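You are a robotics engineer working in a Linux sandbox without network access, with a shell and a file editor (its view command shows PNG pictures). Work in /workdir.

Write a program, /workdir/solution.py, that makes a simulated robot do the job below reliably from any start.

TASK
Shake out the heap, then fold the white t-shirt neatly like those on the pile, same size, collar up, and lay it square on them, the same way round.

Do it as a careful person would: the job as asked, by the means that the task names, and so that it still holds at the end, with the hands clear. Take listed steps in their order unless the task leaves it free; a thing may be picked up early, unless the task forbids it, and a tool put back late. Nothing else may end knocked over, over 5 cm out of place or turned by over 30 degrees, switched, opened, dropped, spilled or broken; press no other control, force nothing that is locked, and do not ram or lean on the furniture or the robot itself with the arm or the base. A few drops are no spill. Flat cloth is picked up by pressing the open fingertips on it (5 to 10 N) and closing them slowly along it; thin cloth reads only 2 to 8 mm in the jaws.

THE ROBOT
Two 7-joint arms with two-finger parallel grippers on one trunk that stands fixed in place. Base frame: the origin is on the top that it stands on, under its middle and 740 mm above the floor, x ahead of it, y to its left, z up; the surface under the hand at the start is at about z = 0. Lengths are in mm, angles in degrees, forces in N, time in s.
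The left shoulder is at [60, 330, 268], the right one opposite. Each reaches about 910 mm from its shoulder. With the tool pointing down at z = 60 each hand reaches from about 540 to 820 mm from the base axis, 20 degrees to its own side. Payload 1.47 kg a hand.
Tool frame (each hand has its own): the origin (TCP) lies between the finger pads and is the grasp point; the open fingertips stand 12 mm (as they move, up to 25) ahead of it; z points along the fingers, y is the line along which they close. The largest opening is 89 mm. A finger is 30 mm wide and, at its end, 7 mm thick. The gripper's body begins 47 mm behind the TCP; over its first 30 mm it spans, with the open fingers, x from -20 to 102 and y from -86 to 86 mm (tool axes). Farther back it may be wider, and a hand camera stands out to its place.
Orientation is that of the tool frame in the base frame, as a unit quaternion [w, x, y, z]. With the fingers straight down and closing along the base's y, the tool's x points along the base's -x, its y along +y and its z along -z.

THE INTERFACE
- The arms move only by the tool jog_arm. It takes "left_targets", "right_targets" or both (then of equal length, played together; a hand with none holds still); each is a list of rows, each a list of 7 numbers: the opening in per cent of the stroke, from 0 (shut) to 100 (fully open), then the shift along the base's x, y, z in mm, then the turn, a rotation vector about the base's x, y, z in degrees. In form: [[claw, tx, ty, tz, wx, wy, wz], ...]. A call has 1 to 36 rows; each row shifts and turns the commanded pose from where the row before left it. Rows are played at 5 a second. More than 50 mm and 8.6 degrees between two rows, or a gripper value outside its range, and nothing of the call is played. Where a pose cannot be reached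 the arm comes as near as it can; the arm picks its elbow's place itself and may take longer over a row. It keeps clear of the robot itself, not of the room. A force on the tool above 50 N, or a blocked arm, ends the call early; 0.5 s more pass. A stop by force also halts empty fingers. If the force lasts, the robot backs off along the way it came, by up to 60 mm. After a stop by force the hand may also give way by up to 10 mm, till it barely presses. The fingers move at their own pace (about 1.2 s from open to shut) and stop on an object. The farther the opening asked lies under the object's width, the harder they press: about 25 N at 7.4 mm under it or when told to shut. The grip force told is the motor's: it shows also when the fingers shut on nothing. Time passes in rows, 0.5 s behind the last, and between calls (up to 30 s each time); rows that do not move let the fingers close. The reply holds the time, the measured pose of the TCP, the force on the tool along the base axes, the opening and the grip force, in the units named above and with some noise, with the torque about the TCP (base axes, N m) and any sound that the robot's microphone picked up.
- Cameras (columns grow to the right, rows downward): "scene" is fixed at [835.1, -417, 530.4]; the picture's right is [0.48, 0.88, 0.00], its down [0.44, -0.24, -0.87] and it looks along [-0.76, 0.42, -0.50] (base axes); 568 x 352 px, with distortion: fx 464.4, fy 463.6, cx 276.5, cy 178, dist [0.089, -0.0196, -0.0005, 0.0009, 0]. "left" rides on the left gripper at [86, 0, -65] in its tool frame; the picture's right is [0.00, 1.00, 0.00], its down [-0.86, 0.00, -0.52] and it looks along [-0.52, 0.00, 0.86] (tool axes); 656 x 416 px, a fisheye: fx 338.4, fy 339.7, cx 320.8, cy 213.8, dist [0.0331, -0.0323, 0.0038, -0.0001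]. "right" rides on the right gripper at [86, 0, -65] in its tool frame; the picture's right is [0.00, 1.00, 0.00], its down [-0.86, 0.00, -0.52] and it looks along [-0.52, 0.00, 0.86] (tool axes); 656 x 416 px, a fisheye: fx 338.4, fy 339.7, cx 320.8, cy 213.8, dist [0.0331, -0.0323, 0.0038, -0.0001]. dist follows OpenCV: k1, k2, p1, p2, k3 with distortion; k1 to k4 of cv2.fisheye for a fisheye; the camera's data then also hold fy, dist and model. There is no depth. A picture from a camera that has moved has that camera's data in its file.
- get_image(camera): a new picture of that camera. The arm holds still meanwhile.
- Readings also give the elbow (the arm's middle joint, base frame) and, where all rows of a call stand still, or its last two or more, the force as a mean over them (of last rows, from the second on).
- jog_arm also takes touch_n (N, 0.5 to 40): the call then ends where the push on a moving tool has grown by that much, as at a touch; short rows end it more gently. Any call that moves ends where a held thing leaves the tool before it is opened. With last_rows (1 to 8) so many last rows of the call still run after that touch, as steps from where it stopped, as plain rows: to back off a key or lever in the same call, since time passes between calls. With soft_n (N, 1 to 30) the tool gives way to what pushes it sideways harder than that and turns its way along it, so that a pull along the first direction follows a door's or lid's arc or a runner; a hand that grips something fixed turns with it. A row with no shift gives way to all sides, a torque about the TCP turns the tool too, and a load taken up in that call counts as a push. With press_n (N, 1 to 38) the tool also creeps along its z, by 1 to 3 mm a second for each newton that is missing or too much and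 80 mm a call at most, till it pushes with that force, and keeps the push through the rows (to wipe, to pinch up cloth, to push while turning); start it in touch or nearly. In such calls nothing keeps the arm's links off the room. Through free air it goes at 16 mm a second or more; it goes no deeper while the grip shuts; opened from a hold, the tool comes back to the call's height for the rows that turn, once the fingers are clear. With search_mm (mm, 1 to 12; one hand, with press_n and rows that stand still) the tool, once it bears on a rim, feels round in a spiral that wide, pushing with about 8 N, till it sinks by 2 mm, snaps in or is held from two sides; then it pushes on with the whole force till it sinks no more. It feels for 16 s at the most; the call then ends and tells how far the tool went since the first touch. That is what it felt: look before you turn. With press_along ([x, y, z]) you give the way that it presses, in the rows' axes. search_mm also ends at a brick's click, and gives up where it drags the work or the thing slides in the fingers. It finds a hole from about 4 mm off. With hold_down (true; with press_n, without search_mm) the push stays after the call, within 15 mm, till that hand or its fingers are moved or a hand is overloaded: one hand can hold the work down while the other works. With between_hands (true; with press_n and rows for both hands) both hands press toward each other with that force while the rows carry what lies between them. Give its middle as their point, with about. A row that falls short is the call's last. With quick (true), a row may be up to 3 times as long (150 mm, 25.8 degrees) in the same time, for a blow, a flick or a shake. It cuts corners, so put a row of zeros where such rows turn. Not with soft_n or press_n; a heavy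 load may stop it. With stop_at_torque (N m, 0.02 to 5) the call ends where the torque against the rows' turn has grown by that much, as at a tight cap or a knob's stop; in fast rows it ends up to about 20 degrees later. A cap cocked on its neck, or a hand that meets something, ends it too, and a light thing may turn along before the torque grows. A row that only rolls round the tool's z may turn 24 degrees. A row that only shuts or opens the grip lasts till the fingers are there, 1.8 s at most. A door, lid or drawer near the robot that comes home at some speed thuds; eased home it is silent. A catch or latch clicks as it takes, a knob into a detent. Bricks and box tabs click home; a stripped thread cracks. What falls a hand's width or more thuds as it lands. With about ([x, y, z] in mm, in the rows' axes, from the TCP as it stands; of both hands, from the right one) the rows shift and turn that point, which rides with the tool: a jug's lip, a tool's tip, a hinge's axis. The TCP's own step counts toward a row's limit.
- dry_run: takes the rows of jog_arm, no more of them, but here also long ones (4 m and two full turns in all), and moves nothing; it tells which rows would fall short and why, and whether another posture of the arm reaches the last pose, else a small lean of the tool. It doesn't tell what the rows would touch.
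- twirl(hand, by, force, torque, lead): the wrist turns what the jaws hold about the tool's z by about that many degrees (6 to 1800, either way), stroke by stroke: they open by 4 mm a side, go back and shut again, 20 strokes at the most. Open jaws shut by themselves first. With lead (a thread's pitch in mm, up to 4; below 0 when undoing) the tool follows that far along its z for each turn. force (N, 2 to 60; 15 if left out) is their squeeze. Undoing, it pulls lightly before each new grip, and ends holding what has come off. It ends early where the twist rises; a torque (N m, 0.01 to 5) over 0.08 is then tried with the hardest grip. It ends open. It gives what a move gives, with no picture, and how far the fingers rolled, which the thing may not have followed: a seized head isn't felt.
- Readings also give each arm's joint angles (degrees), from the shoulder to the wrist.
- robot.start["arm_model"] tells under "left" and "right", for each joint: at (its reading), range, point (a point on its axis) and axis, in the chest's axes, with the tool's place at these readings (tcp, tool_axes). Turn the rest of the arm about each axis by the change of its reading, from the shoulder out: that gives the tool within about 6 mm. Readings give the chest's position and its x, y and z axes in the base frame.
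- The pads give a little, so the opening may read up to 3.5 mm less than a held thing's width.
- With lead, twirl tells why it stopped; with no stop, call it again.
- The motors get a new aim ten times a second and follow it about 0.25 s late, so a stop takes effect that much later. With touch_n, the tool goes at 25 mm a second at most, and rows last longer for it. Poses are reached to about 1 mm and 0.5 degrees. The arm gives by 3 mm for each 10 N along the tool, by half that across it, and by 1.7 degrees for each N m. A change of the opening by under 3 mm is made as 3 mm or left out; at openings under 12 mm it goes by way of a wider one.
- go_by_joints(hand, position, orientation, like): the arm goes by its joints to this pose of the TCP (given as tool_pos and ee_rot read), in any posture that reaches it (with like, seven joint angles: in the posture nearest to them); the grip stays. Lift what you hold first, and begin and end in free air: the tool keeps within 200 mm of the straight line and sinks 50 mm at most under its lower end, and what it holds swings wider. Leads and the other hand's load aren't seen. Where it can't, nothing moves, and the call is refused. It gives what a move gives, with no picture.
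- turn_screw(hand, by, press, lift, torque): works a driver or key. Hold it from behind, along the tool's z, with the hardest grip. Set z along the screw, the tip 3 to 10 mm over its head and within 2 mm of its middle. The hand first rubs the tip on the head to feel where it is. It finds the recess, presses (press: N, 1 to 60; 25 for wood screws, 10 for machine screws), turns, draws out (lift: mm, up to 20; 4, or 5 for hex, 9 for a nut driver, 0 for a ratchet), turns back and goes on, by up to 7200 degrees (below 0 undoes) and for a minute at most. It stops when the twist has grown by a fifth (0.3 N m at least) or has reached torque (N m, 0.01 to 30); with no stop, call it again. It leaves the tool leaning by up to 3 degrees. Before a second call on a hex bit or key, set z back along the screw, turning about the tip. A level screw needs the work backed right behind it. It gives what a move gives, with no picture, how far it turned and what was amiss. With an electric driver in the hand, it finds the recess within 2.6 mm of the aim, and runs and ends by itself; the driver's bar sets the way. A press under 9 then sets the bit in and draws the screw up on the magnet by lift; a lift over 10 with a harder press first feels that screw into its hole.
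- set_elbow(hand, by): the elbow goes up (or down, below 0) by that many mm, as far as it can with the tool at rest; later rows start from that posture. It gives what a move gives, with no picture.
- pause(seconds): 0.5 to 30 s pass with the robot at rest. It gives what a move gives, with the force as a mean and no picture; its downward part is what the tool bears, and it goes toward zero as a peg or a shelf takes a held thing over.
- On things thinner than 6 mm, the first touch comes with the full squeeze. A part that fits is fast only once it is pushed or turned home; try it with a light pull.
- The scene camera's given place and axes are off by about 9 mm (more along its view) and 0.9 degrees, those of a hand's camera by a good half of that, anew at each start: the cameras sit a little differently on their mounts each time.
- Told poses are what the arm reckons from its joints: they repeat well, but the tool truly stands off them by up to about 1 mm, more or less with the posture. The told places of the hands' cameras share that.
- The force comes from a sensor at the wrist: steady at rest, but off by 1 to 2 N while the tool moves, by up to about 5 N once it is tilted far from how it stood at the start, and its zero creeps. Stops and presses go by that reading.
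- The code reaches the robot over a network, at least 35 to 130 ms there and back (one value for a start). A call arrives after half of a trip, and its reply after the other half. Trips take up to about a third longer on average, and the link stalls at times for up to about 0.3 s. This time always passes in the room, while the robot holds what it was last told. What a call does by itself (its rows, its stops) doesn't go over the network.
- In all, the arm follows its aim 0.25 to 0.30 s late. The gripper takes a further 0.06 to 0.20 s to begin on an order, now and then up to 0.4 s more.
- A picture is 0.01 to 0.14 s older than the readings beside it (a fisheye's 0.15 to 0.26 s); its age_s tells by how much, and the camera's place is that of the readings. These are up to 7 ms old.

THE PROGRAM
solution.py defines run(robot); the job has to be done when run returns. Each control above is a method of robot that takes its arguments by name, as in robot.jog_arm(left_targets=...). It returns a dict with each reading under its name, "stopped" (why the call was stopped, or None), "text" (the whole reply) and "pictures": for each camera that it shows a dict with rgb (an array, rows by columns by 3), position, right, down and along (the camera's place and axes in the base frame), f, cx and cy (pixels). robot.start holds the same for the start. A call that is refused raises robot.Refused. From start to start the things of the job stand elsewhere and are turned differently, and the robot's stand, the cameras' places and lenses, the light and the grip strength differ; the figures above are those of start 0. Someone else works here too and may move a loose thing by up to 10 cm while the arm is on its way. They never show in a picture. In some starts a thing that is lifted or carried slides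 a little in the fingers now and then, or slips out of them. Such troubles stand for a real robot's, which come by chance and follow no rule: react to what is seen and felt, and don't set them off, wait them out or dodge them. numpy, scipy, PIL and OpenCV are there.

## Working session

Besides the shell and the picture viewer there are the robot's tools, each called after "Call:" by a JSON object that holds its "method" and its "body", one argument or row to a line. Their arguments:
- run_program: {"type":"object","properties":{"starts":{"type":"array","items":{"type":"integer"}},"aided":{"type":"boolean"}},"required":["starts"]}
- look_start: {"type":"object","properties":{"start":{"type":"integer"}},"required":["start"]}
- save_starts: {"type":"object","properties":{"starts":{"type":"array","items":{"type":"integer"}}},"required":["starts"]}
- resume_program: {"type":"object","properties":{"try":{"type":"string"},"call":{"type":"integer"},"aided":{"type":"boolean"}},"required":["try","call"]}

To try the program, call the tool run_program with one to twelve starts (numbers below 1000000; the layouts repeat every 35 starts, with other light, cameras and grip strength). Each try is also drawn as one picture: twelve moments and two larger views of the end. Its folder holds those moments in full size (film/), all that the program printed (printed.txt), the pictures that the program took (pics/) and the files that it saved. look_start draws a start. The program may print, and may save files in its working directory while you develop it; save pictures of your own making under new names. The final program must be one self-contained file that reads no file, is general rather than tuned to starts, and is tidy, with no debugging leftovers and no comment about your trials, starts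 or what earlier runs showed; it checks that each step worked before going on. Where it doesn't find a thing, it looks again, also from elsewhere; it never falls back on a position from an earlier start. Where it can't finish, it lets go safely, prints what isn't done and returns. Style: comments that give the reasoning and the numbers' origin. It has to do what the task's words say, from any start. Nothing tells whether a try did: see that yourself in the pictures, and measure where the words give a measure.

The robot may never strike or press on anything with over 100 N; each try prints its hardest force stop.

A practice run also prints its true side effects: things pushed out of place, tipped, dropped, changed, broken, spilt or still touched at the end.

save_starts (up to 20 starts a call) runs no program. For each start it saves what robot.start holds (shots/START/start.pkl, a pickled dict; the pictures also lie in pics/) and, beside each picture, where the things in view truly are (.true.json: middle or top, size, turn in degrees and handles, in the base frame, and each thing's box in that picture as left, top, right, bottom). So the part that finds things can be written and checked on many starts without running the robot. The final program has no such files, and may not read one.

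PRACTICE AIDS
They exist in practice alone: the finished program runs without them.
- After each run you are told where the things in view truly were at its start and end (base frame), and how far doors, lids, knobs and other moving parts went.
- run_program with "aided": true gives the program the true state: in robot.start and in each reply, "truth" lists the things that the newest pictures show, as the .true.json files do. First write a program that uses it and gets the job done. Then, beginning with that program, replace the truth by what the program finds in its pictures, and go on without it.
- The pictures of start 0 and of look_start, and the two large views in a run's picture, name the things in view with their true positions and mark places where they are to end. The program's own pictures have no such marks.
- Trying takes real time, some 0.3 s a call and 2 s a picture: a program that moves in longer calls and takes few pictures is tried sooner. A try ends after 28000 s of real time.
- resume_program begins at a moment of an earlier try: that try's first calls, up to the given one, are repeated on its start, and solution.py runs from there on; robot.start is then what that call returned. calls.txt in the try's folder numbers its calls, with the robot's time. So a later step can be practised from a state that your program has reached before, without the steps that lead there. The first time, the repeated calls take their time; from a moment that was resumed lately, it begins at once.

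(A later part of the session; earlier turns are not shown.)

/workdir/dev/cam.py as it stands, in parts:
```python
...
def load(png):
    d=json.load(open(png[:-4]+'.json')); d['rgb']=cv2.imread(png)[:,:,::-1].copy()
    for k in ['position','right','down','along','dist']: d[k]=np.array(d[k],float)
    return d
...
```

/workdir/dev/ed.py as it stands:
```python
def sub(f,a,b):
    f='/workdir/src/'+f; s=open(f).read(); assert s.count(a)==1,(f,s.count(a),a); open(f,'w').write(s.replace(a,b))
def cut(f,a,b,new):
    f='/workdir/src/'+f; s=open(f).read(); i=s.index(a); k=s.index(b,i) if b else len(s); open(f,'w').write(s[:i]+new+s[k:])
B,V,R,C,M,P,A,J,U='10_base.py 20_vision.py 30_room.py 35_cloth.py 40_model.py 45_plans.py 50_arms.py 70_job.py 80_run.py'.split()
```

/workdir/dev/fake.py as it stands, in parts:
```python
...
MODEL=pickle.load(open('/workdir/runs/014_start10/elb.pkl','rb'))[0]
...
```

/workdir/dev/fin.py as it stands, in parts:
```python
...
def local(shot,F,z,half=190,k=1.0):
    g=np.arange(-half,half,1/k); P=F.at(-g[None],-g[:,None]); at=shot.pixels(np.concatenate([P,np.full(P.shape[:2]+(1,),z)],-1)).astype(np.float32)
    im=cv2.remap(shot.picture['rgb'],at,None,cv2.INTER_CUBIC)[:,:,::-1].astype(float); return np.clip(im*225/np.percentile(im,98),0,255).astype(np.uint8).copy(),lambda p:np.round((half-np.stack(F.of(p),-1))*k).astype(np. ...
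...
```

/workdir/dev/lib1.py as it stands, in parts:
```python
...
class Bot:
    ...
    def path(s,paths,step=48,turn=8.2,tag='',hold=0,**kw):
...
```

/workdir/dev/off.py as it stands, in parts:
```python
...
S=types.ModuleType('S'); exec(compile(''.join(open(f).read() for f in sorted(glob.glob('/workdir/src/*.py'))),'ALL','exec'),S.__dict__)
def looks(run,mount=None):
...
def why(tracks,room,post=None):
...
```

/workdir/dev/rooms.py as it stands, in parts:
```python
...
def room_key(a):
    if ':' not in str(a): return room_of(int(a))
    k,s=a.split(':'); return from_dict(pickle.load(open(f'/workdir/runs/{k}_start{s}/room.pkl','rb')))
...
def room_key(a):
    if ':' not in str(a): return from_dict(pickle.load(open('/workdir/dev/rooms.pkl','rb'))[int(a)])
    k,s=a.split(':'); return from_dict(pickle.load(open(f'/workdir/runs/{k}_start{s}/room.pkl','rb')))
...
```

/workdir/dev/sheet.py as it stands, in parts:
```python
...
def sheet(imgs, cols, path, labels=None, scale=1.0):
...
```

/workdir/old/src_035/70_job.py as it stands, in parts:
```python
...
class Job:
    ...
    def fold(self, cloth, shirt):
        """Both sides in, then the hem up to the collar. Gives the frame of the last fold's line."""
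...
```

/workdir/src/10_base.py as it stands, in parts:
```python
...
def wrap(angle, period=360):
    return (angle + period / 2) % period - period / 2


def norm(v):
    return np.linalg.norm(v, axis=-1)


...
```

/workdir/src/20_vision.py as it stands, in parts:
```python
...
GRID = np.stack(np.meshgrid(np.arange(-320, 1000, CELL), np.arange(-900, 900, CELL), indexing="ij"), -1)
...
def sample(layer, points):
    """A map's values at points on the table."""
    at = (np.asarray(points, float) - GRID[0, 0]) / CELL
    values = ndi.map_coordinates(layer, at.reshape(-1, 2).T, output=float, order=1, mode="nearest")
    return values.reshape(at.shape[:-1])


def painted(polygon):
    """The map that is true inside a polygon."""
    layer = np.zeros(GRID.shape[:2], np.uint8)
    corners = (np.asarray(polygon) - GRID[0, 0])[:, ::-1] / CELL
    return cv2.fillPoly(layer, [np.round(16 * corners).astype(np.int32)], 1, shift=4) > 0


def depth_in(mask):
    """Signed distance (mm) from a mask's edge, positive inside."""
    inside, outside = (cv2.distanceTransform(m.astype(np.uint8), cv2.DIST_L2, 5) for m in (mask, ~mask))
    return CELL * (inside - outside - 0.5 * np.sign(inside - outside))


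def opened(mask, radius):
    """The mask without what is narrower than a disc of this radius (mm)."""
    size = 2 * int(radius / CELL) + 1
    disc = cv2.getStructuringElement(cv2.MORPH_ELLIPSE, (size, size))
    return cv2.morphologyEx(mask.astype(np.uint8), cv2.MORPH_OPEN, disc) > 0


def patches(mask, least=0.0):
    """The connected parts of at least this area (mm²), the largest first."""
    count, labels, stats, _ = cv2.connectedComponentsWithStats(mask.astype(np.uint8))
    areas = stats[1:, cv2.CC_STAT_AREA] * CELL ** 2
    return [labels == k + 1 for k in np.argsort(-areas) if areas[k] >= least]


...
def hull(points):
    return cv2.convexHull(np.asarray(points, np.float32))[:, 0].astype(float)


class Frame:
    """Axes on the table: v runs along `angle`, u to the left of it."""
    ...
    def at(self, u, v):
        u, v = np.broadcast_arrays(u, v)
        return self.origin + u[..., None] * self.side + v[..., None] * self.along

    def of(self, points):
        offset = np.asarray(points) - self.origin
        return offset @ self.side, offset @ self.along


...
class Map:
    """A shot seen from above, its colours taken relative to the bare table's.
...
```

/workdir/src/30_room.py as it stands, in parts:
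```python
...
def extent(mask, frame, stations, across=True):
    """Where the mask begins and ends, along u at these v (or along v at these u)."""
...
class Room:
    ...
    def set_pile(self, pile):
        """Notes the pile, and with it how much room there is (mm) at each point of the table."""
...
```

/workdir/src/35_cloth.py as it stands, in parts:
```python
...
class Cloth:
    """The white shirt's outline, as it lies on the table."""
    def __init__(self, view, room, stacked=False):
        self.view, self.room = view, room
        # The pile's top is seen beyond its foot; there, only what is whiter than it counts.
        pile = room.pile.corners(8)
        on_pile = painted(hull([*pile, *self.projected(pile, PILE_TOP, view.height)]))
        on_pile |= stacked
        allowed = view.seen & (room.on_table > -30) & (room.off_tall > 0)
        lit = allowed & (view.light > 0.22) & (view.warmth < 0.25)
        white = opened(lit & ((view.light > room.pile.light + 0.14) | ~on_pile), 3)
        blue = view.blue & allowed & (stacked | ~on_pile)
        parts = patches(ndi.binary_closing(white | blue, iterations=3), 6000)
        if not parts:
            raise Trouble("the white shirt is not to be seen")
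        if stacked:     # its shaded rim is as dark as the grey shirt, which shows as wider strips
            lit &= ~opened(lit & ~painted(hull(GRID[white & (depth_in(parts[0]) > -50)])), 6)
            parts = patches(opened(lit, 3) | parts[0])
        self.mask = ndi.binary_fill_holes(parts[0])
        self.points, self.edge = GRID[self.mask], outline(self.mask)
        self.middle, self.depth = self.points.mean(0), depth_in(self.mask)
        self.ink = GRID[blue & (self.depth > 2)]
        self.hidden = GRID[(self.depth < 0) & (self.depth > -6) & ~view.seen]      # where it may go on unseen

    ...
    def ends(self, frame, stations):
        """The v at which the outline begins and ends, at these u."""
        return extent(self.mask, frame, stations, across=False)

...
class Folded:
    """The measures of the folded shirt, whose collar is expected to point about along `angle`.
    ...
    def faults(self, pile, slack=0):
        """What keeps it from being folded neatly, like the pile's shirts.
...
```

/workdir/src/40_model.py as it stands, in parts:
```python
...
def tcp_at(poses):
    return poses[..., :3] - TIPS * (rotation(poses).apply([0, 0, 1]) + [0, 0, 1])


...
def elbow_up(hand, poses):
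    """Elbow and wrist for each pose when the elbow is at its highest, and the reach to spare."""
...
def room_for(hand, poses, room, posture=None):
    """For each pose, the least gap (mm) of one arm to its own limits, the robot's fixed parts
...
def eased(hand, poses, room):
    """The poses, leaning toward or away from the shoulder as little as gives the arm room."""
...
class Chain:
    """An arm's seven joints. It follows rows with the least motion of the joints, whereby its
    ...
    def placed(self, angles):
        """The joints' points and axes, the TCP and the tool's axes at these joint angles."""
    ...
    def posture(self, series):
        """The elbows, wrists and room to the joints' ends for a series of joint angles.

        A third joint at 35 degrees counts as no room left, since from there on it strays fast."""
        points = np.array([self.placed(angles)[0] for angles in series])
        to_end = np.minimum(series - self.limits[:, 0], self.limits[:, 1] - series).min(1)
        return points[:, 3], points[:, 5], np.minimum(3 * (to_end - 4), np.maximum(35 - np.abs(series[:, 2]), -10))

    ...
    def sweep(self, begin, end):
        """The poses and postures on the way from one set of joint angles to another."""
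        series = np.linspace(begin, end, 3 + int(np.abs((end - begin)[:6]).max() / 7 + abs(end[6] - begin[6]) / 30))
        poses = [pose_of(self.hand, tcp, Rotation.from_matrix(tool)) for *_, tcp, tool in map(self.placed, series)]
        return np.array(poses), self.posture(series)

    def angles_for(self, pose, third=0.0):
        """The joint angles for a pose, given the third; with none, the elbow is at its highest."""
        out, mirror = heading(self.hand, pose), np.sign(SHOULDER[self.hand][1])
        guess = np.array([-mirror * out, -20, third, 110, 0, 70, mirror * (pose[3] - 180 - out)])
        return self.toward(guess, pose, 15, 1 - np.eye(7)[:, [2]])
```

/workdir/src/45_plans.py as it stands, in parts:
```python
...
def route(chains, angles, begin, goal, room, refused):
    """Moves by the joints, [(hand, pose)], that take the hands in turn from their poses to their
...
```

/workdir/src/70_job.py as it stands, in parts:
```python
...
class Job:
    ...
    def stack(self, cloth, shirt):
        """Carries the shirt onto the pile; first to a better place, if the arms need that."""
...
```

```bash
cd /workdir; sed -i 's/ends (\\S+) ink (\\d+)/ends (\\S+).* ink (\\d+)/' dev/t36.py; python3 dev/t36.py
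```

```text
064:41    P z28 L214>201 w204>192 ends107>96 ink-24>-27 gape74 w0[9.9 9.9] w1[8.2 8.9] D154>124 (-30) ctr-24 dv-3>-19 du+0>+8 lean[26.  8.]
064:41    P z72 L201>200 w192>199 ends96>101 ink-27>-27 gape58 w0[9.6 8.9] w1[8.9 7.6] D147>136 (-10) ctr-10 dv-12>-17 du+1>-3 lean[31. 16.]
064:41    P z69 L200>196 w199>203 ends101>93 ink-27>-28 gape58 w0[8.2 7.9] w1[7.9 6.3] D151>131 (-20) ctr-18 dv-17>-40 du+1>-5 lean[28. 16.]
064:42    P z29 L240>213 w219>226 ends109>120 ink-27>-5 gape58 w0[7.2 6.9] w1[4.5 4.8] D181>176 (-5) ctr+9 dv-6>-17 du+0>-3 lean[22. 14.]
064:49    P z29 L219>210 w209>206 ends108>117 ink-26>-19 gape59 w0[10.4  7.2] w1[9.7 4.7] D171>167 (-4) ctr+1 dv-12>-15 du-0>-4 lean[25. 14.]
064:51    P z30 L231>225 w194>196 ends116>112 ink-33>-29 gape64 w0[8.2 8.6] w1[6.6 6.2] D181>176 (-5) ctr-2 dv-2>-4 du-0>+1 lean[23. 18.]
064:54    P z30 L229>225 w214>212 ends112>118 ink-23>-19 gape58 w0[8.  7.2] w1[6.4 5.6] D179>179 (-0) ctr+2 dv+9>+9 du+0>-9 lean[38. 13.]
064:58    P z28 L237>223 w210>223 ends114>115 ink-27>-21 gape59 w0[8.  7.6] w1[6.8 6.4] D183>164 (-18) ctr-11 dv-3>+7 du+0>-5 lean[47. 13.]
064:63    t z24 L235>194 w197>230 ends112>100 ink-15>0 gape85 w0[6.8 6.8] w1[5.7 6.5] D159>136 (-23) ctr-2 dv-8>+10 du-1>-13 lean[ 9. 25.]
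064:63    P z26 L234>220 w215>219 ends114>116 ink-34>-25 gape75 w0[8.3 9.1] w1[7.3 8.3] D176>175 (-1) ctr+6 dv+11>+7 du-0>+3 lean[19.  6.]
064:66    P z27 L223>197 w181>192 ends112>104 ink-17>-11 gape75 w0[8.8 7.1] w1[7.1 6.5] D163>143 (-20) ctr-7 dv-0>-3 du+0>-0 lean[32. 15.]
064:66    P z30 L211>203 w186>181 ends108>106 ink-29>-28 gape58 w0[10.9 10.9] w1[8.2 9.5] D165>140 (-25) ctr-21 dv+4>+12 du+0>+3 lean[33. 15.]
064:66    P z69 L203>203 w181>180 ends106>104 ink-28>-28 gape59 w0[8.5 9.5] w1[7.1 8.2] D156>129 (-27) ctr-27 dv+7>+10 du+0>-0 lean[47. 18.]
064:66    P z70 L203>200 w180>181 ends104>108 ink-28>-23 gape58 w0[7.5 9.5] w1[6.5 8.5] D156>142 (-14) ctr-13 dv+1>+12 du+0>-2 lean[41. 15.]
064:71    P z30 L218>200 w210>211 ends107>108 ink-27>-20 gape58 w0[10.4 11.6] w1[ 8.4 10. ] D167>140 (-27) ctr-18 dv-8>-20 du-1>-1 lean[24. 13.]
064:71    P z67 L200>208 w211>212 ends108>106 ink-20>-24 gape59 w0[ 9.6 10.4] w1[9.2 9.2] D158>135 (-23) ctr-27 dv-12>-17 du+1>+0 lean[25. 17.]
064:71    P z66 L208>206 w212>217 ends106>102 ink-24>-23 gape59 w0[10.4 10. ] w1[9.2 8.4] D158>141 (-18) ctr-17 dv-9>-19 du+1>+0 lean[26. 13.]
065:37    P z26 L239>220 w215>217 ends124>117 ink-41>-32 gape80 w0[8.3 8. ] w1[7.2 6.1] D176>166 (-11) ctr-1 dv+1>-1 du+0>-2 lean[29. 19.]
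065:38    P z23 L238>202 w221>227 ends114>114 ink-25>-16 gape83 w0[9.9 9.9] w1[8. 9.] D163>148 (-15) ctr+3 dv-1>-6 du+0>-3 lean[23. 13.]
065:44    P z22 L230>203 w235>233 ends118>116 ink-32>-34 gape85 w0[6.4 6.8] w1[4.8 6.4] D165>156 (-9) ctr+4 dv-6>+9 du-0>-4 lean[27. 13.]
065:45    t z26 L230>224 w202>203 ends117>112 ink-24>-22 gape77 w0[8.  6.4] w1[6.4 4.5] D171>151 (-20) ctr-17 dv+2>-17 du+0>-10 lean[27. 17.]
065:45    P z29 L224>216 w203>201 ends112>106 ink-22>-20 gape59 w0[6.7 8. ] w1[6.4 7. ] D176>166 (-10) ctr-6 dv-2>+6 du-0>-4 lean[20. 26.]
065:68    P z24 L236>223 w215>199 ends126>114 ink-38>-36 gape77 w0[8.1 9.3] w1[6.3 8.1] D177>170 (-8) ctr-1 dv-1>+16 du-1>-11 lean[53. 17.]
065:92    P z27 L231>219 w204>203 ends121>114 ink-29>-26 gape71 w0[7.6 9.4] w1[6.8 7.9] D178>157 (-21) ctr-15 dv-2>-4 du+0>-5 lean[23. 13.]
065:98    t z26 L239>230 w195>207 ends126>126 ink-39>-37 gape83 w0[6.8 8.1] w1[5.7 6.5] D174>172 (-3) ctr+2 dv+7>+16 du+1>+1 lean[21. 23.]
065:98    P z24 L230>223 w207>204 ends126>120 ink-37>-49 gape83 w0[6.5 7.6] w1[5.9 7.3] D173>189 (+16) ctr+19 dv+10>+16 du+1>+1 lean[23. 15.]
066:117   P z25 L243>231 w208>217 ends126>124 ink-51>-52 gape83 w0[8.1 8.1] w1[7.3 6.7] D173>182 (+10) ctr+16 dv+3>+26 du-0>-2 lean[16. 18.]
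066:117   P z29 L237>224 w183>193 ends124>118 ink-41>-26 gape76 w0[8.1 8.7] w1[6.4 7.6] D175>174 (-1) ctr+6 dv-1>+1 du-0>-2 lean[23. 18.]
066:123   P z29 L234>232 w207>216 ends110>113 ink-31>-28 gape59 w0[ 7.9 10.3] w1[6.8 8.4] D179>171 (-7) ctr-6 dv-9>-7 du+0>-7 lean[30. 13.]
066:125   P z24 L238>230 w217>229 ends124>122 ink-42>-43 gape80 w0[8.7 7.6] w1[8.1 6.9] D175>178 (+3) ctr+7 dv-4>-1 du+0>-3 lean[25. 14.]
066:125   P z30 L228>222 w202>209 ends114>110 ink-29>-25 gape59 w0[ 9.9 10.3] w1[8.1 8.7] D177>154 (-23) ctr-20 dv-7>-8 du+0>-3 lean[29. 14.]
066:125   P z67 L222>220 w209>212 ends110>116 ink-25>-19 gape59 w0[8.1 7.6] w1[7.1 6.9] D170>157 (-13) ctr-12 dv-6>-7 du+2>-0 lean[36. 16.]
066:129   P z30 L232>234 w214>224 ends108>108 ink-31>-28 gape58 w0[8.1 9.2] w1[5.9 8.1] D176>165 (-11) ctr-12 dv+5>+14 du+1>+1 lean[31. 13.]
066:131   P z25 L225>223 w203>212 ends116>118 ink-24>-27 gape79 w0[6.4 9.9] w1[5.2 9.2] D166>163 (-3) ctr-2 dv+4>+17 du-0>+6 lean[18. 18.]
066:131   P z67 L223>227 w212>217 ends118>114 ink-27>-25 gape59 w0[6.9 9.7] w1[6.  7.6] D178>171 (-8) ctr-10 dv-2>+10 du+2>-1 lean[24. 17.]
066:132   t z26 L233>239 w205>215 ends121>117 ink-42>-56 gape85 w0[6.1 6.8] w1[5.1 6.1] D164>165 (+2) ctr-1 dv-7>+8 du+0>-3 lean[19. 23.]
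066:132   P z24 L227>219 w215>220 ends120>120 ink-33>-26 gape86 w0[7.5 7.1] w1[6.1 6.1] D164>178 (+14) ctr+18 dv-18>-28 du-0>+1 lean[20. 12.]
066:134   P z26 L234>225 w199>205 ends118>120 ink-27>-14 gape74 w0[9.7 8.9] w1[7.3 6.8] D173>165 (-8) ctr-3 dv-3>-4 du+1>-7 lean[25. 14.]
066:135   t z28 L235>231 w194>211 ends117>108 ink-29>-23 gape71 w0[8.  8.8] w1[5.2 8.4] D175>156 (-18) ctr-16 dv-1>+1 du+0>-1 lean[ 7. 26.]
066:135   P z28 L231>230 w211>217 ends108>114 ink-23>-26 gape58 w0[8. 8.] w1[7.2 7.6] D176>164 (-13) ctr-12 dv-2>-8 du+1>-1 lean[18. 17.]
066:137   P z30 L234>230 w193>203 ends115>111 ink-35>-37 gape64 w0[6.4 7.9] w1[4.4 6.4] D180>185 (+5) ctr+7 dv+3>+9 du-0>-1 lean[25. 18.]
```

```bash
cd /workdir; cat > dev/t37.py <<'E'
import numpy as np, itertools
X=np.load('/workdir/dev/carries.npy'); N='onp frompile L ends ink gape w0 w1 Dpre dD ctr dv0 dv1 L1 wp wq u0 u1 dw ends1'.split(); D=dict(zip(N,X.T))
ok=(D['L']>221)&(D['L1']>212)
print(ok.sum())
def best(y,feats,k=3):
    R=[]
    for n in range(0,k+1):
        for c in itertools.combinations(feats,n):
            A=np.column_stack([np.ones(ok.sum())]+[D[f][ok]-D[f][ok].mean() for f in c]); b=y[ok]; w=np.linalg.lstsq(A,b,rcond=None)[0]
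            H=A@np.linalg.pinv(A); loo=np.sqrt(np.mean(((b-A@w)/(1-np.diag(H)))**2)); R.append((round(loo,1),c,w.round(2).tolist()))
    print('  base',R[0]); [print('  ',r) for r in sorted(R)[:6]]; [print('   1',r) for r in sorted(r for r in R if len(r[1])==1)[:3]]
F=['frompile','L','ends','ink','gape','w0','w1','Dpre']
print({f:round(D[f][ok].mean(),1) for f in F})
print('ctr'); best(D['ctr'],F); print('fold'); best(D['dD'],F)
print('dv1'); best(D['dv1'],['dv0','dw']); print('u1'); best(D['u1'],['dv0','dw']); print('wq-wp'); best(D['wq']-D['wp'],F+['wp'])
E
python3 dev/t37.py
```

```text
27
{'frompile': np.float64(0.1), 'L': np.float64(232.4), 'ends': np.float64(117.1), 'ink': np.float64(-32.0), 'gape': np.float64(70.1), 'w0': np.float64(8.0), 'w1': np.float64(6.7), 'Dpre': np.float64(175.0)}
ctr
  base (np.float64(10.9), (), [-2.19])
   (np.float64(8.8), ('frompile', 'ink', 'w0'), [-2.19, -4.38, -0.76, -5.08])
   (np.float64(8.8), ('ink', 'w0'), [-2.19, -0.79, -5.07])
   (np.float64(8.9), ('frompile', 'ink', 'w1'), [-2.19, -3.34, -0.81, -4.07])
   (np.float64(8.9), ('ink', 'w1'), [-2.19, -0.84, -4.15])
   (np.float64(9.1), ('ends', 'ink', 'w0'), [-2.19, 0.04, -0.77, -5.05])
   (np.float64(9.1), ('frompile', 'ink'), [-2.19, -4.29, -0.79])
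   1 (np.float64(9.1), ('ink',), [-2.19, -0.83])
   1 (np.float64(9.6), ('gape',), [-2.19, 0.54])
   1 (np.float64(10.0), ('ends',), [-2.19, 0.84])
fold
  base (np.float64(10.3), (), [-5.86])
   (np.float64(8.2), ('ink', 'w0'), [-5.86, -0.7, -5.19])
   (np.float64(8.3), ('L', 'ink', 'w0'), [-5.86, -0.59, -0.99, -4.99])
   (np.float64(8.4), ('frompile', 'ink', 'w0'), [-5.86, -0.26, -0.7, -5.19])
   (np.float64(8.4), ('ink', 'w0', 'w1'), [-5.86, -0.68, -6.73, 1.84])
   (np.float64(8.5), ('L', 'ink', 'w1'), [-5.86, -0.84, -1.16, -4.38])
   (np.float64(8.5), ('ends', 'ink', 'w0'), [-5.86, -0.07, -0.74, -5.22])
   1 (np.float64(8.9), ('ink',), [-5.86, -0.73])
   1 (np.float64(9.1), ('gape',), [-5.86, 0.49])
   1 (np.float64(9.5), ('w0',), [-5.86, -5.6])
dv1
  base (np.float64(12.5), (), [2.15])
   (np.float64(8.6), ('dv0', 'dw'), [2.15, 1.22, -3.69])
   (np.float64(9.6), ('dv0',), [2.15, 1.32])
   (np.float64(11.5), ('dw',), [2.15, -4.55])
   (np.float64(12.5), (), [2.15])
   1 (np.float64(9.6), ('dv0',), [2.15, 1.32])
   1 (np.float64(11.5), ('dw',), [2.15, -4.55])
u1
  base (np.float64(4.1), (), [-2.42])
   (np.float64(4.0), ('dw',), [-2.42, -1.18])
   (np.float64(4.1), (), [-2.42])
   (np.float64(4.3), ('dv0',), [-2.42, 0.1])
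   (np.float64(4.4), ('dv0', 'dw'), [-2.42, 0.07, -1.14])
   1 (np.float64(4.0), ('dw',), [-2.42, -1.18])
   1 (np.float64(4.3), ('dv0',), [-2.42, 0.1])
wq-wp
  base (np.float64(6.7), (), [5.37])
   (np.float64(6.2), ('L', 'gape', 'Dpre'), [5.37, 0.93, -0.5, -1.11])
   (np.float64(6.4), ('ends', 'ink', 'wp'), [5.37, -0.79, -0.55, -0.29])
   (np.float64(6.5), ('L', 'ends', 'Dpre'), [5.37, 0.71, -0.57, -0.54])
   (np.float64(6.5), ('L', 'ends', 'wp'), [5.37, 0.53, -0.47, -0.28])
   (np.float64(6.6), ('L',), [5.37, 0.34])
   (np.float64(6.6), ('L', 'Dpre'), [5.37, 0.4, -0.26])
   1 (np.float64(6.6), ('L',), [5.37, 0.34])
   1 (np.float64(6.7), ('wp',), [5.37, -0.22])
   1 (np.float64(6.8), ('frompile',), [5.37, -1.48])
```

```bash
cd /workdir; export OMP_NUM_THREADS=1 OPENBLAS_NUM_THREADS=1; cat dev/t5.py; cat dev/fake.py | head -70; sed -n 60,70p runs/066_start113/log.txt | cut -c1-160; grep -n "go_by_joints" runs/066_start113/calls.txt | tail -3 | cut -c1-400
```

```text
# whole job offline with an idealised shirt: tests the planners
import sys,time,traceback; sys.path.insert(0,'dev')
from fake import *
from rooms import room_key as room_of
verbose='-v' in sys.argv
if not verbose: S.say=lambda *a:0
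class FC(S.Cloth):
    def __init__(s,poly,room,ink):
        s.room=room; s.mask=S.painted(poly); s.points,s.edge=S.GRID[s.mask],S.outline(s.mask); s.middle=s.points.mean(0); s.depth=S.depth_in(s.mask); s.ink=np.zeros((300*ink,2)); s.hidden=[]
        s.view=types.SimpleNamespace(height=6,shot=types.SimpleNamespace(place=np.array([380,0,720.])))
S.Folded.roughness=lambda s:0
def sym(h): h=np.array(h,float); return np.vstack([h,h[::-1]*[-1,1]])
def trial(s,seed):
    rng=np.random.default_rng(seed); r=Fake((glob.glob(f'runs/015_start{s}')+glob.glob(f'runs/03[67]_start{s}'))[0]); j=S.Job(r); j.room=j.arms.room=r.room=ROOM; pass
    j.eye=min(S.HANDS,key=lambda h:S.norm(ROOM.pile.frame.origin-S.SHOULDER[h][:2])); st={}; log=[]; ROOM.shunned=[]
    c=np.array(r.L[0]['truth']['white']['centre'][:2]); a=np.arange(0,360,40)+rng.uniform(0,40); st['poly']=c+S.way(a)*rng.uniform(70,115,len(a))[:,None]; st['k']=0; st['face']=rng.random()<.5
    j.note_pile=lambda *a:0; j.square_up=lambda:(j.look_at_pile(),[])[1]; j.shot=lambda h:0
    def look(height=6): j.view([300,0]); return FC(st['poly'],ROOM,st['face'] and st['k']>=3 or st.get('f',0)>2)
    j.look=look; lay=j.lay; to=j.handle
    def lay2(plan,F,opening=50):
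        lay(plan,F); hang=plan.stops[2]['left' if 'left' in plan.start else 'right'][2]-60; G=S.Frame(F.at(0,22*(hang>400 and len(plan.start)==2))+rng.normal(0,6,2),F.angle+180+rng.normal(0,2)); m=rng.choice([-1,1])
        if len(plan.start)==1: P=np.array([[0,-10],[60,120],[70,400],[0,520],[-80,350],[-60,100]]); st['k']=1; log.append('D')
        elif hang==370 and st['k']==1: P=np.array([[270,-5],[m*90+30,300],[m*90-30,300],[-270,-5]]); st['k']=2; log.append('X')
        elif hang==370: P=sym([[240,0],[230,40],[176,70],[170,340]]); st['k']=3; log.append('S'); st['body']=F.angle
        else:
            pair=[S.Spot(plan.start[h][:2],0) for h in S.HANDS]; side=np.sign(F.of(plan.stops[-1]['left'][:2])[0]); st['face']^=bool(side!=S.same_face_side(pair,st['body'])); st['body']=G.angle
            SH=S.SHIRT.copy(); SH[[2,3,8,9],0]*=np.repeat(rng.uniform(.85,1.13,2),2); st['SH']=SH; P=SH if hang>400 else sym([[176,0],[176,260],[150,330]]); log.append(f"{'H' if hang>400 else 'h'}{F.angle:.0f}"); st['G']=G; st['f']=0
        st['poly']=G.at(*P.T); return F
    PK=sym([[103,-120],[103,112],[55,122],[40,120]]); N=lambda F,d=8,a=3:S.Frame(F.origin+rng.normal(0,d,2),F.angle+rng.normal(0,a))
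    def to2(plan,opening,*a):
        to(plan,opening,*a); st['f']+=1; k=st['f']; log.append(('fffRCCCCCC'[k-1])+'%d'%plan.worth+'s'*bool(plan.swing)); P=st['SH'].copy(); P[:,0]=np.clip(P[:,0],-100 if k>1 else -300,100)
        st['poly']=st['G'].at(*P.T); st['ink']=None
        if k>2:
            end,prev=(np.mean([p[:2] for p in plan.stops[i].values()],0) for i in (-1,-3)); d=S.angle_of(end-prev)
            F=N(S.Frame(st['G'].at(0,365),st['G'].angle) if k==3 else S.Frame(end-95*S.way(d),d+180) if k==4 else S.Frame(end-60*S.way(d),d))
            st['poly']=F.at(*PK.T); st['ink']=F.at(0,-55) if k>3 else None
    def look2(height=6):
        c=look(height); c.ink=np.zeros((0,2)) if st.get('f',0) else c.ink
        if st.get('ink') is not None: c.ink=np.tile(st['ink'],(300,1))
        return c
    j.look=look2; j.arms.force=lambda h:np.array([0,0,7.])
    j.lay=lay2; j.handle=to2; t=time.time()
    try: j.attempt(); log.append('OK')
    except (S.Trouble,S.GiveUp) as e: log.append(repr(e)+'@'+'<'.join([f.name for f in traceback.extract_tb(e.__traceback__)][::-1][:5]))
    print(s,seed,' '.join(log),f'| sim {r.t:.0f} cpu {time.time()-t:.0f} seats {r.seats} trips {r.trips} worst {r.worst:.0f}',flush=True)
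PL={}
for a in sys.argv[1:]:
    if a=='-v': continue
    s,*seeds=map(int,a.split(':')); ROOM=room_of(s)
    for seed in seeds or (0,1): trial(s,seed)
# offline stand-in for the robot: exact joints, pictures rendered from a painted table with a polygon shirt
from off import *
MODEL=pickle.load(open('/workdir/runs/014_start10/elb.pkl','rb'))[0]
import inspect
def who(): return '<'.join([f.function for f in inspect.stack()[2:12] if f.function not in ('jog','move','call','jog_arm','lay2','to2','trial','<module>')][:3])
class Fake:
    class Refused(Exception): pass
    def __init__(s,run):
        s.L=looks(run); s.t=0; s.r={'arm_model':MODEL}; s.ch={h:S.Chain(h,MODEL[h]) for h in S.HANDS}; s.room=None; s.worst=99; s.n=0; s.seats=0; s.trips=0
        s.arms=S.Arms.__new__(S.Arms); s.arms.reading=s.r
        for h in S.HANDS: s.go_by_joints(h,S.VIEW[h][:3],np.roll(S.rotation(S.VIEW[h]).as_quat(),1),[27,-30,0,80,0,100,27])
        s.start=dict(s.r)
    def rep(s): s.n+=1; return dict(s.r,stopped=None,text='',time=s.t)
    def go_by_joints(s,hand,position,orientation,like):
        q0=s.r.get(hand+'_joint angles'); same=q0 is not None and np.linalg.norm(np.subtract(position,s.r[hand+'_tool_pos']))<2
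        s.r[hand+'_tool_pos']=position; s.r[hand+'_ee_rot']=orientation; s.r[hand+'_contact_force']=[0,0,0]; s.r[hand+'_width']=6.5; q=np.array(like,float)
        for k in range(5): q=s.ch[hand].toward(q,s.arms.pose(hand))
        if s.room:
            tr,po=s.ch[hand].sweep(q0,q); o=S.OTHER[hand]; T={hand:tr,o:s.arms.pose(o)[None]}; P={hand:po,o:s.ch[o].follow(s.r[o+'_joint angles'],T[o])}; g=S.clearance(T,s.room,P).min()
            if g<min(s.worst,-8): print('   tightJ',who(),round(g),why(T,s.room,P)[:1],q0.round(),q.round())
            s.worst=min(s.worst,g); s.t+=0.8+np.abs(q-q0).max()/50; s.seats+=same; s.trips+=not same
        s.r[hand+'_joint angles']=q; return s.rep()
    def get_image(s,camera):
        l=[l for l in s.L if l['cam']==camera][0]; return dict(s.rep(),pictures={camera:l['shot'].picture})
    def jog_arm(s,**k):
        n=max(len(v) for m,v in k.items() if m.endswith('targets'))
        for i in range(n):
            for h in S.HANDS:
                if h+'_targets' not in k: continue
                row=k[h+'_targets'][i]; q=3 if k.get('quick') else 1
                assert np.linalg.norm(row[1:4])<=50*q and np.linalg.norm(row[4:])<=8.6*q,row
                s.r[h+'_tool_pos']=np.add(s.r[h+'_tool_pos'],row[1:4]); s.r[h+'_ee_rot']=np.roll((S.Rotation.from_rotvec(row[4:],degrees=True)*S.Rotation.from_quat(np.roll(s.r[h+'_ee_rot'],-1))).as_quat(),1)
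                if k.get('press_n'): s.r[h+'_tool_pos'][2]=29
                s.r[h+'_joint angles']=s.ch[h].toward(s.r[h+'_joint angles'],s.arms.pose(h))
            if s.room:
                T={h:np.array([s.arms.pose(h)]*2) for h in S.HANDS}; po={h:s.ch[h].follow(s.r[h+'_joint angles'],T[h]) for h in S.HANDS}; g=S.clearance(T,s.room,po).min()
                if g<min(s.worst,-8): print('   tight',who(),f'{i}/{n}',round(g),'plan',round(S.clearance(T,s.room).min()),why(T,s.room,po)[:1],[T[h][0].round().astype(int).tolist() for h in S.HANDS],[s.r[h+'_joint angles'].round().astype(int).tolist() for h in S.HANDS])
                s.worst=min(s.worst,g)
        s.t+=0.5+0.2*n
        return s.rep()
S.say=lambda *a:print(*a)
state 0.59 ['draw', 'spread']
  tips 473.73
lay to [192,188] 170.0
  pinch 11.43 ('l', [199, 423, 42, 203, -13, -5]) ('r', [452, 56, 42, 213, 0, 0])
50 [632] t=101 go_by_joints<travel L[199,423,130,203,-13,-5] w30.8 F[0,0,0] e1 R[300,0,630,180,28,5] w88.8 F[-1,1,0] e1 
51 [636] t=102 go_by_joints<travel L[199,423,130,203,-13,-5] w30.8 F[0,0,0] e1 R[453,55,130,213,0,0] w88.8 F[0,0,0] e1 
52 [639] t=104 pinch<lay L[199,423,130,203,-13,-5] w43.7 F[0,0,0] e1 R[453,55,130,213,0,0] w44.5 F[0,0,0] e1 
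53 [645] t=105 pinch<lay L[200,423,42,203,-13,-6] w43.7 F[0,0,0] e1 R[452,56,42,213,0,0] w44.5 F[1,0,0] e1 
54 [664] t=107 pinch<lay L[200,423,29,203,-13,-6] w44.0 F[-2,-1,8] e2 R[452,58,25,213,0,1] w44.8 F[-1,0,7] e1 
55 [690] t=109 pinch<lay L[201,424,30,203,-13,-6] w3.9 F[1,-2,7] e2 R[453,59,27,213,0,1] w3.1 F[-1,2,7] e1 
56 [733] t=114 carry<lay L[642,334,427,159,12,0] w3.9 F[0,-1,0] e9 R[566,-108,425,169,5,2] w3.1 F[0,1,0] e8 
67:67 134.4 s go_by_joints
69:69 137.1 s go_by_joints
70:70 141.2 s go_by_joints
```

```bash
cd /workdir; export OMP_NUM_THREADS=1 OPENBLAS_NUM_THREADS=1; cat > dev/t38.py <<'E'
import sys; sys.path.insert(0,'/workdir/dev')
from fake import *; from rooms import *
R=room_key('066:113'); ch=S.Chain('right',MODEL['right']); np.set_printoptions(suppress=True,linewidth=200)
for p in ([240,230,629,180,34,29],[240,102,630,180,46,50],[309,62,690,180,46,50.]):
    p=np.array(p,float); q=ch.angles_for(p); e=ch.placed(q)[0][3]; print(p,q.round(),S.norm(ch.placed(q)[2]-S.tcp_at(p)).round(1),S.norm(e-S.elbow_up('right',p[None])[0][0]).round(),S.room_for('right',p[None],R)[0].round(),S.room_for('right',p[None],R,ch.posture(q[None]))[0].round())
for pt in ([240,230],[240,102],[300,0],[240,0],[330,200],[400,230],[400,100],[240,-230],[400,-230]):
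    print(pt,[(h,int(S.norm(S.eased('right',np.array([*pt,h,180,25,0.]),R)-[*pt,h,180,25,0])),int(S.room_for('right',S.eased('right',np.array([*pt,h,180,25,0.]),R)[None],R)[0][0])) for h in (630,560,490,420)])
E
python3 dev/t38.py
```

```text
[240. 230. 629. 180.  34.  29.] [ 84.   8.   0.  59. -30.  79.  81.] 0.0 1.0 [9.] [10.]
[240. 102. 630. 180.  46.  50.] [ 78. -36.   0. 117. -45.  43.  96.] 0.0 33.0 [18.] [18.]
[309.  62. 690. 180.  46.  50.] [ 63. -34.   0. 109. -23.  40.  71.] 0.0 21.0 [87.] [42.]
[240, 230] [(630, 30, 7), (560, 30, 15), (490, 6, 14), (420, 6, 21)]
[240, 102] [(630, 53, 18), (560, 0, 16), (490, 0, 21), (420, 0, 25)]
[300, 0] [(630, 6, 34), (560, 0, 70), (490, 0, 79), (420, 0, 83)]
[240, 0] [(630, 5, 26), (560, 0, 33), (490, 0, 36), (420, 0, 36)]
[330, 200] [(630, 30, 37), (560, 18, 33), (490, 5, 26), (420, 0, 42)]
[400, 230] [(630, 36, 34), (560, 23, 28), (490, 18, 45), (420, 5, 30)]
[400, 100] [(630, 18, 25), (560, 5, 25), (490, 0, 49), (420, 0, 96)]
[240, -230] [(630, 12, 22), (560, 12, 21), (490, 12, 21), (420, 12, 21)]
[400, -230] [(630, 0, 61), (560, 0, 70), (490, 0, 40), (420, 0, 21)]
```

```bash
cd /workdir; export OMP_NUM_THREADS=1 OPENBLAS_NUM_THREADS=1; cat > dev/t38.py <<'E'
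import sys; sys.path.insert(0,'/workdir/dev')
from fake import *; from rooms import *
R=room_key('066:113'); C={h:S.Chain(h,MODEL[h]) for h in S.HANDS}; ch=C['right']; np.set_printoptions(suppress=True,linewidth=200)
p=np.array([240,102,630,180,46,50.]); Lp=np.array([380,330,520,180,5,0.]); print(ch.limits.T, R.walls)
for t in range(-150,151,15):
    q=ch.angles_for(p,t); e=ch.placed(q)[0][3]; d=S.norm(e-S.elbow_up('right',p[None])[0][0]).round()
    print(t,q.round(),S.norm(ch.placed(q)[2]-S.tcp_at(p)).round(1),d,why({'right':np.array([p,p]),'left':Lp[None]},R,{'right':ch.posture(np.array([q,q])),'left':C['left'].posture(C['left'].angles_for(Lp)[None])}),end=' ')
    if 100<d<180:
        m=S.route(C,{'left':C['left'].angles_for(Lp),'right':q},{'left':Lp,'right':p},{'left':Lp,'right':np.array([300,0,630,180,28,5.])},R,[]); print(m and len(m))
        tr,po=ch.sweep(q,ch.angles_for(np.array([300,0,630,180,28,5.]))); print('     ',why({'right':tr,'left':Lp[None]},R,{'right':po,'left':C['left'].posture(C['left'].angles_for(Lp)[None])}))
    else: print()
E
python3 dev/t38.py
```

```text
[[-175. -116. -175.   -3. -175.  -95. -175.]
 [ 175.  118.  175.  181.  175.  178.  175.]] [(array([-1., -0.]), 170.0), (array([-1.,  0.]), 180.0)]
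-150 [  -6.   88. -150.  153.  -54.  164. -182.] 435.3 359.0 ['-27 r:limit@0/2[240, 102, 630, 180, 46, 50]'] 
-135 [  16.   96. -135.  142.   -1.  180. -128.] 523.6 428.0 ['-10 r:limit@0/2[240, 102, 630, 180, 46, 50]'] 
-120 [  54.   75. -120.  147.   72.  129.  -27.] 661.3 416.0 ['-3 r:limit@0/2[240, 102, 630, 180, 46, 50]'] 
-105 [  65.   38. -105.  128.   74.   90.  -15.] 686.4 286.0 ['-3 r:limit@0/2[240, 102, 630, 180, 46, 50]'] 
-90 [ 87. -14. -90. 120.  41.  48.  14.] 611.5 73.0 ['-3 r:limit@0/2[240, 102, 630, 180, 46, 50]'] 
-75 [ 90. -42. -75. 119. -20.  45.  75.] 570.9 83.0 ['-3 r:limit@0/2[240, 102, 630, 180, 46, 50]'] 
-60 [106. -61. -60. 133. -86.  48. 136.] 418.6 174.0 ['-3 r:limit@0/2[240, 102, 630, 180, 46, 50]'] 1
      ['-3 r:limit@0/15[532, -76, 378, 126, 44, 29]']
-45 [130. -42. -45. 119. -76.  59. 126.] 173.9 134.0 ['-3 r:limit@0/2[240, 102, 630, 180, 46, 50]'] 1
      ['-3 r:limit@0/13[361, 117, 503, 158, 42, 38]']
-30 [156. -53. -30. 114. -91.  89. 112.] 0.0 213.0 [] 
-15 [107. -37. -15. 115. -63.  56. 106.] 0.0 46.0 [] 
0 [ 78. -36.   0. 117. -45.  43.  96.] 0.0 33.0 [] 
15 [ 53. -38.  15. 119. -22.  35.  81.] 0.0 105.0 [] 1
      []
30 [ 27. -45.  30. 120.  12.  33.  58.] 0.0 193.0 ['-1 r:room:elb@0/2'] 
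45 [  1. -56.  45. 117.  51.  37.  29.] 53.2 289.0 ['-54 r:room:elb@0/2', '-27 r:mast:wr@0/2', '-3 r:limit@0/2[240, 102, 630, 180, 46, 50]'] 
60 [ 17. -60.  60. 136.  27.   8.  56.] 190.3 288.0 ['-76 r:room:elb@0/2', '-43 r:mast:wr@0/2', '-3 r:limit@0/2[240, 102, 630, 180, 46, 50]'] 
75 [ 49. -54.  75. 124.  19.  46.  56.] 565.1 212.0 ['-149 r:room:wr@0/2', '-3 r:limit@0/2[240, 102, 630, 180, 46, 50]'] 
90 [ 53.  -7.  90. 119. -53.  70. 126.] 540.0 152.0 ['-150 r:room:wr@0/2', '-3 r:limit@0/2[240, 102, 630, 180, 46, 50]'] 1
      ['-212 r:room:fl@0/18', '-87 r:mast:wr@11/18', '-3 r:limit@0/18[-202, 96, 311, 220, 33, 45]']
105 [ 72.  36. 105. 124. -70. 115. 146.] 574.3 298.0 ['-167 r:room:wr@0/2', '-3 r:limit@0/2[240, 102, 630, 180, 46, 50]'] 
120 [ 75.  63. 120. 137. -78. 164. 153.] 447.6 400.0 ['-108 r:room:wr@0/2', '-19 r:mast:f1@0/2', '-3 r:limit@0/2[240, 102, 630, 180, 46, 50]'] 
135 [ 87.  81. 135. 139.  65. 189. 307.] 342.2 457.0 ['-401 r:limit@0/2[240, 102, 630, 180, 46, 50]', '-59 r:room:wr@0/2', '-44 r:mast:elb@0/2'] 
150 [ 26.  61. 150. 111.  55. 235. 275.] 91.2 334.0 ['-305 r:limit@0/2[240, 102, 630, 180, 46, 50]'] 
```

```bash
cd /workdir; export OMP_NUM_THREADS=1 OPENBLAS_NUM_THREADS=1; cat > dev/landed.py <<'E'
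# all pictures of the shirt on the pile, cached
import sys; sys.path.insert(0,'/workdir/dev')
from off import *; from rooms import *; import re
def landed(pat='06[456]'):
    out=[]
    for run in sorted(glob.glob(f'/workdir/runs/{pat}_start*')):
        key=run.split('/')[-1].replace('_start',':'); n=0; ns=[]; fr=None
        for line in open(run+'/log.txt'):
            m=re.match(r'(\d+) ',line)
            if m: n=int(m[1])
            if line.startswith('  folded'): t=re.match(r'  folded \[(\S+),(\S+)\] (\S+)',line); F=S.Frame([float(t[1]),float(t[2])],float(t[3]))
            if line.startswith('  off'):
                t=re.search(r'turn (\S+) \[(\S+),(\S+)\]',line)
                if t: a=F.angle-float(t[1]); ns.append((n,S.Frame(F.origin-S.Frame([0,0],a).at(float(t[2]),float(t[3])),a)))
        if ns:
            L={l['n']:l for l in looks(run)}
            for n,P in ns:
                R=room_key(key); R.pile.frame=P; R.set_pile(R.pile); yield f'{key}@{n}',L[n]['shot'],R
E
cat > dev/t39.py <<'E'
from landed import *; from fin import local
ims=[]
for key,shot,R in landed('066'):
    if key not in ('066:125@462','066:131@281'): continue
    v=S.Map(shot,54,R.table); c=S.Cloth(v,R,True); P=R.pile.frame; g=np.stack(np.meshgrid(np.arange(160,-160,-.8),np.arange(160,-160,-.8)),-1); pts=P.at(g[...,0],g[...,1])
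    print(key,R.pile.light,np.median(v.light[c.depth>10]))
    for layer in (v.light*300,(v.light>R.pile.light+.14)*255.,S.opened(v.light>R.pile.light+.14,3)*255.,c.mask*255.): ims.append(cv2.cvtColor(S.sample(layer,pts).clip(0,255).astype(np.uint8),cv2.COLOR_GRAY2BGR))
sheet(ims,4,'/workdir/out/a.png')
E
cd dev; python3 t39.py
```

```text
066:125@462 0.3077010550136938 0.5876158083213925
066:131@281 0.3000908819984902 0.5802877334857257
```

View /workdir/out/a.png

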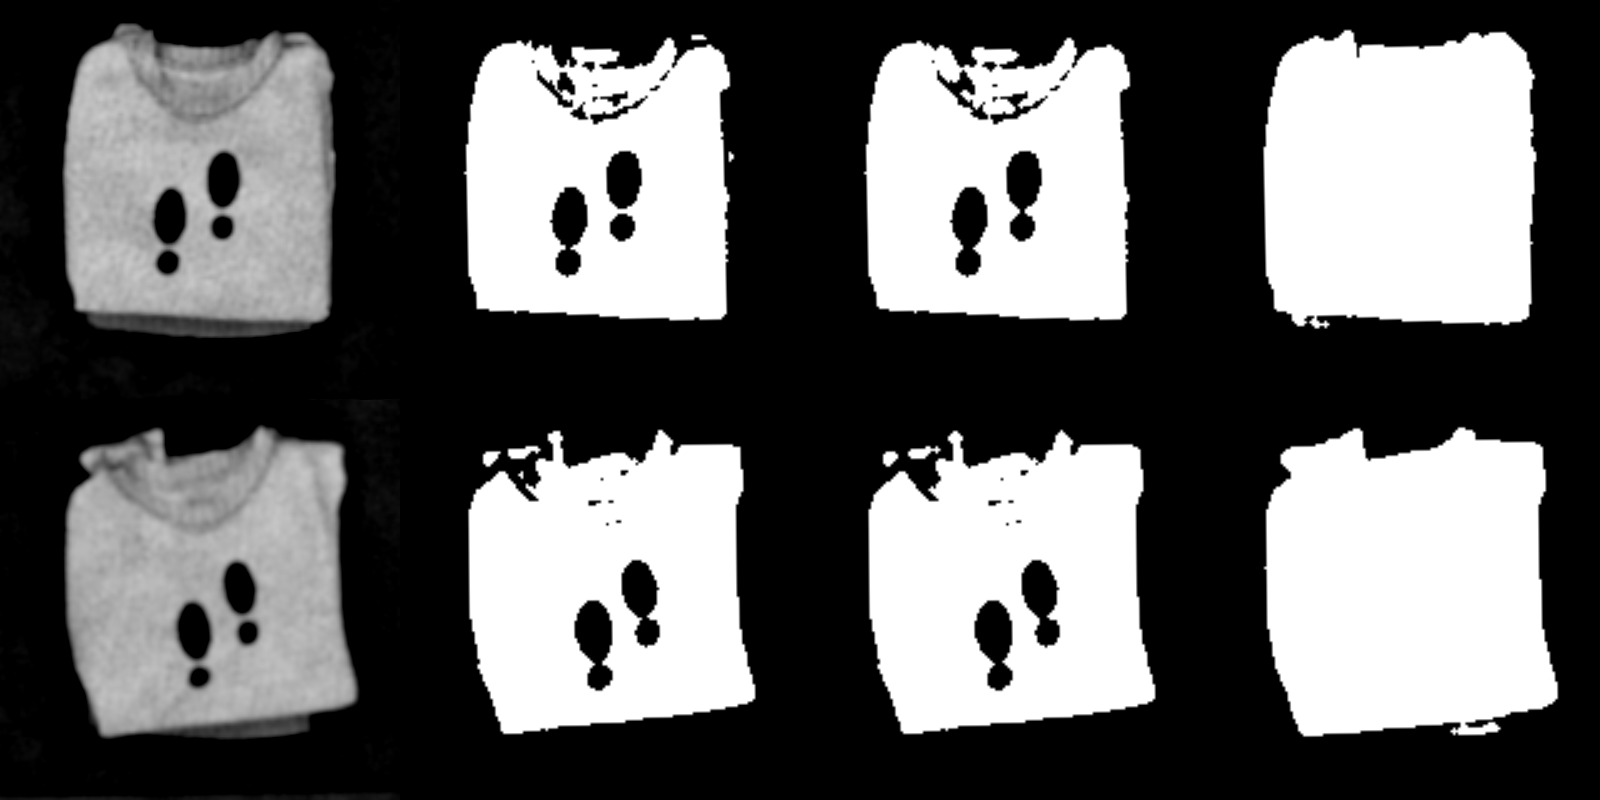

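```bash
cd /workdir; export OMP_NUM_THREADS=1 OPENBLAS_NUM_THREADS=1; python3 - <<'E'
import sys; sys.path.insert(0,'/workdir/dev')
from ed import *
sub(C,'''        if stacked:     # its shaded rim is as dark as the grey shirt, which shows as wider strips
            lit &= ~opened(lit & ~painted(hull(GRID[white & (depth_in(parts[0]) > -50)])), 6)
            parts = patches(opened(lit, 3) | parts[0])
''','''        if stacked:
            # Its lower layers, which show round the open end, are as dark as the grey shirt,
            # which shows as wider strips.
            lit &= ~opened(lit & ~painted(hull(GRID[white & (depth_in(parts[0]) > -50)])), 6)
            parts = patches(opened(lit & (room.pile.frame.of(GRID)[1] > -60), 3) | parts[0])
''')
E
cat > dev/t40.py <<'E'
from landed import *; from fin import local
ims=[]; S.say=lambda *a:0; np.set_printoptions(linewidth=200,suppress=True); I=lambda a:str(np.nan_to_num(a,nan=99).round().astype(int).tolist()).replace(' ','')
for key,shot,R in landed('06[56]'):
    c=S.Cloth(S.Map(shot,54,R.table),R,True); P=R.pile; F=S.Folded(c,P.frame.angle)
    try: f=F.faults(P)
    except Exception as e: continue
    right,left=S.extent(c.mask,P.frame,[-75,0,60]); fold,_=c.ends(P.frame,[75,0,-75]); col=np.nanpercentile(c.ends(P.frame,np.linspace(-85,85,35))[1],67); u,v=P.frame.of(c.edge); w,l=P.width/2,P.length/2
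    print(key,f'{P.width:.0f}x{P.length:.0f}','L',I(np.append(left,u.max())-w),'R',I(-np.append(right,u.min())-w),'fold',I(-np.append(fold,v.min())-l),'col',I(np.array([col,v.max()])-l),f'turn {S.wrap(F.frame.angle-P.frame.angle):.1f} {np.degrees((fold[2]-fold[0])/150):.1f}',[x[4:12] for x in f])
    im,to=local(shot,P.frame,54,160,1.); cv2.polylines(im,[to(c.edge)],True,(0,255,0),1); cv2.polylines(im,[to(P.frame.at(np.array([-1,1,1,-1])*107.5,np.array([-1,-1,1,1])*122))],True,(0,0,255),1); cv2.putText(im,key,(2,14),0,.5,(0,255,255),1); ims.append(im)
sheet(ims,7,'/workdir/out/a.png')
E
cd dev; python3 t40.py
```

```text
065:37@273 202x224 L [14,17,11,18] R [-3,6,12,13] fold [-3,4,7,8] col [0,23] turn -4.7 -3.8 []
065:38@199 202x224 L [14,20,17,21] R [3,11,12,13] fold [-8,-8,-2,-1] col [-1,10] turn -2.9 -2.3 ['width is', 'thing st']
065:44@202 203x225 L [4,22,18,22] R [12,18,14,23] fold [2,-6,-8,5] col [-10,11] turn 3.1 3.8 ['width is']
065:45@201 200x223 L [-6,3,7,8] R [-3,1,4,7] fold [0,-4,-8,1] col [6,14] turn 0.3 3.1 []
065:68@169 203x225 L [6,18,20,21] R [-12,-4,-8,6] fold [10,4,0,11] col [4,11] turn 1.6 4.2 []
065:92@217 203x222 L [10,12,12,12] R [-16,-4,0,2] fold [-16,-13,-10,-8] col [15,28] turn -1.6 -2.3 []
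066:117@174 201x223 L [-4,6,-4,5] R [18,12,4,22] fold [30,20,16,29] col [-8,-2] turn 6.3 5.0 ['width is']
066:117@377 201x223 L [-12,-4,-2,-1] R [-10,-2,-2,2] fold [10,6,4,10] col [-2,8] turn 0.2 2.7 []
066:123@180 203x225 L [14,14,10,16] R [-4,-2,-2,0] fold [0,0,-2,2] col [6,17] turn -1.5 1.1 []
066:125@159 202x225 L [15,24,16,23] R [2,9,5,9] fold [14,12,10,14] col [-8,6] turn -0.4 1.5 ['width is']
066:125@447 202x225 L [0,7,8,8] R [-5,0,1,5] fold [-22,-24,-20,-19] col [20,29] turn -0.4 -0.4 []
066:125@462 202x225 L [-2,7,6,8] R [-1,4,5,7] fold [-24,-20,-18,-18] col [16,23] turn -0.8 -2.3 []
066:129@218 200x223 L [9,10,5,11] R [16,14,7,16] fold [-10,-6,-8,-4] col [16,28] turn 0.7 -1.1 []
066:131@267 201x224 L [-18,-2,-2,0] R [24,12,12,24] fold [-3,-5,-14,3] col [10,19] turn 3.9 4.2 []
066:131@281 201x224 L [-12,6,6,8] R [22,12,10,22] fold [-6,-14,-23,-6] col [16,25] turn 2.8 6.5 []
066:132@461 199x224 L [14,8,2,15] R [4,12,6,11] fold [14,15,13,16] col [-17,0] turn -4.0 0.4 ['thing st']
066:134@265 200x223 L [9,7,12,12] R [-14,-3,-1,5] fold [0,0,2,2] col [4,13] turn -2.1 -0.4 []
066:135@234 200x224 L [-1,15,3,15] R [1,11,11,12] fold [-18,-17,-16,-15] col [17,25] turn -1.9 -0.8 []
066:137@221 202x224 L [0,2,6,9] R [-2,0,-8,7] fold [14,12,10,14] col [-7,2] turn 1.4 1.5 []
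```

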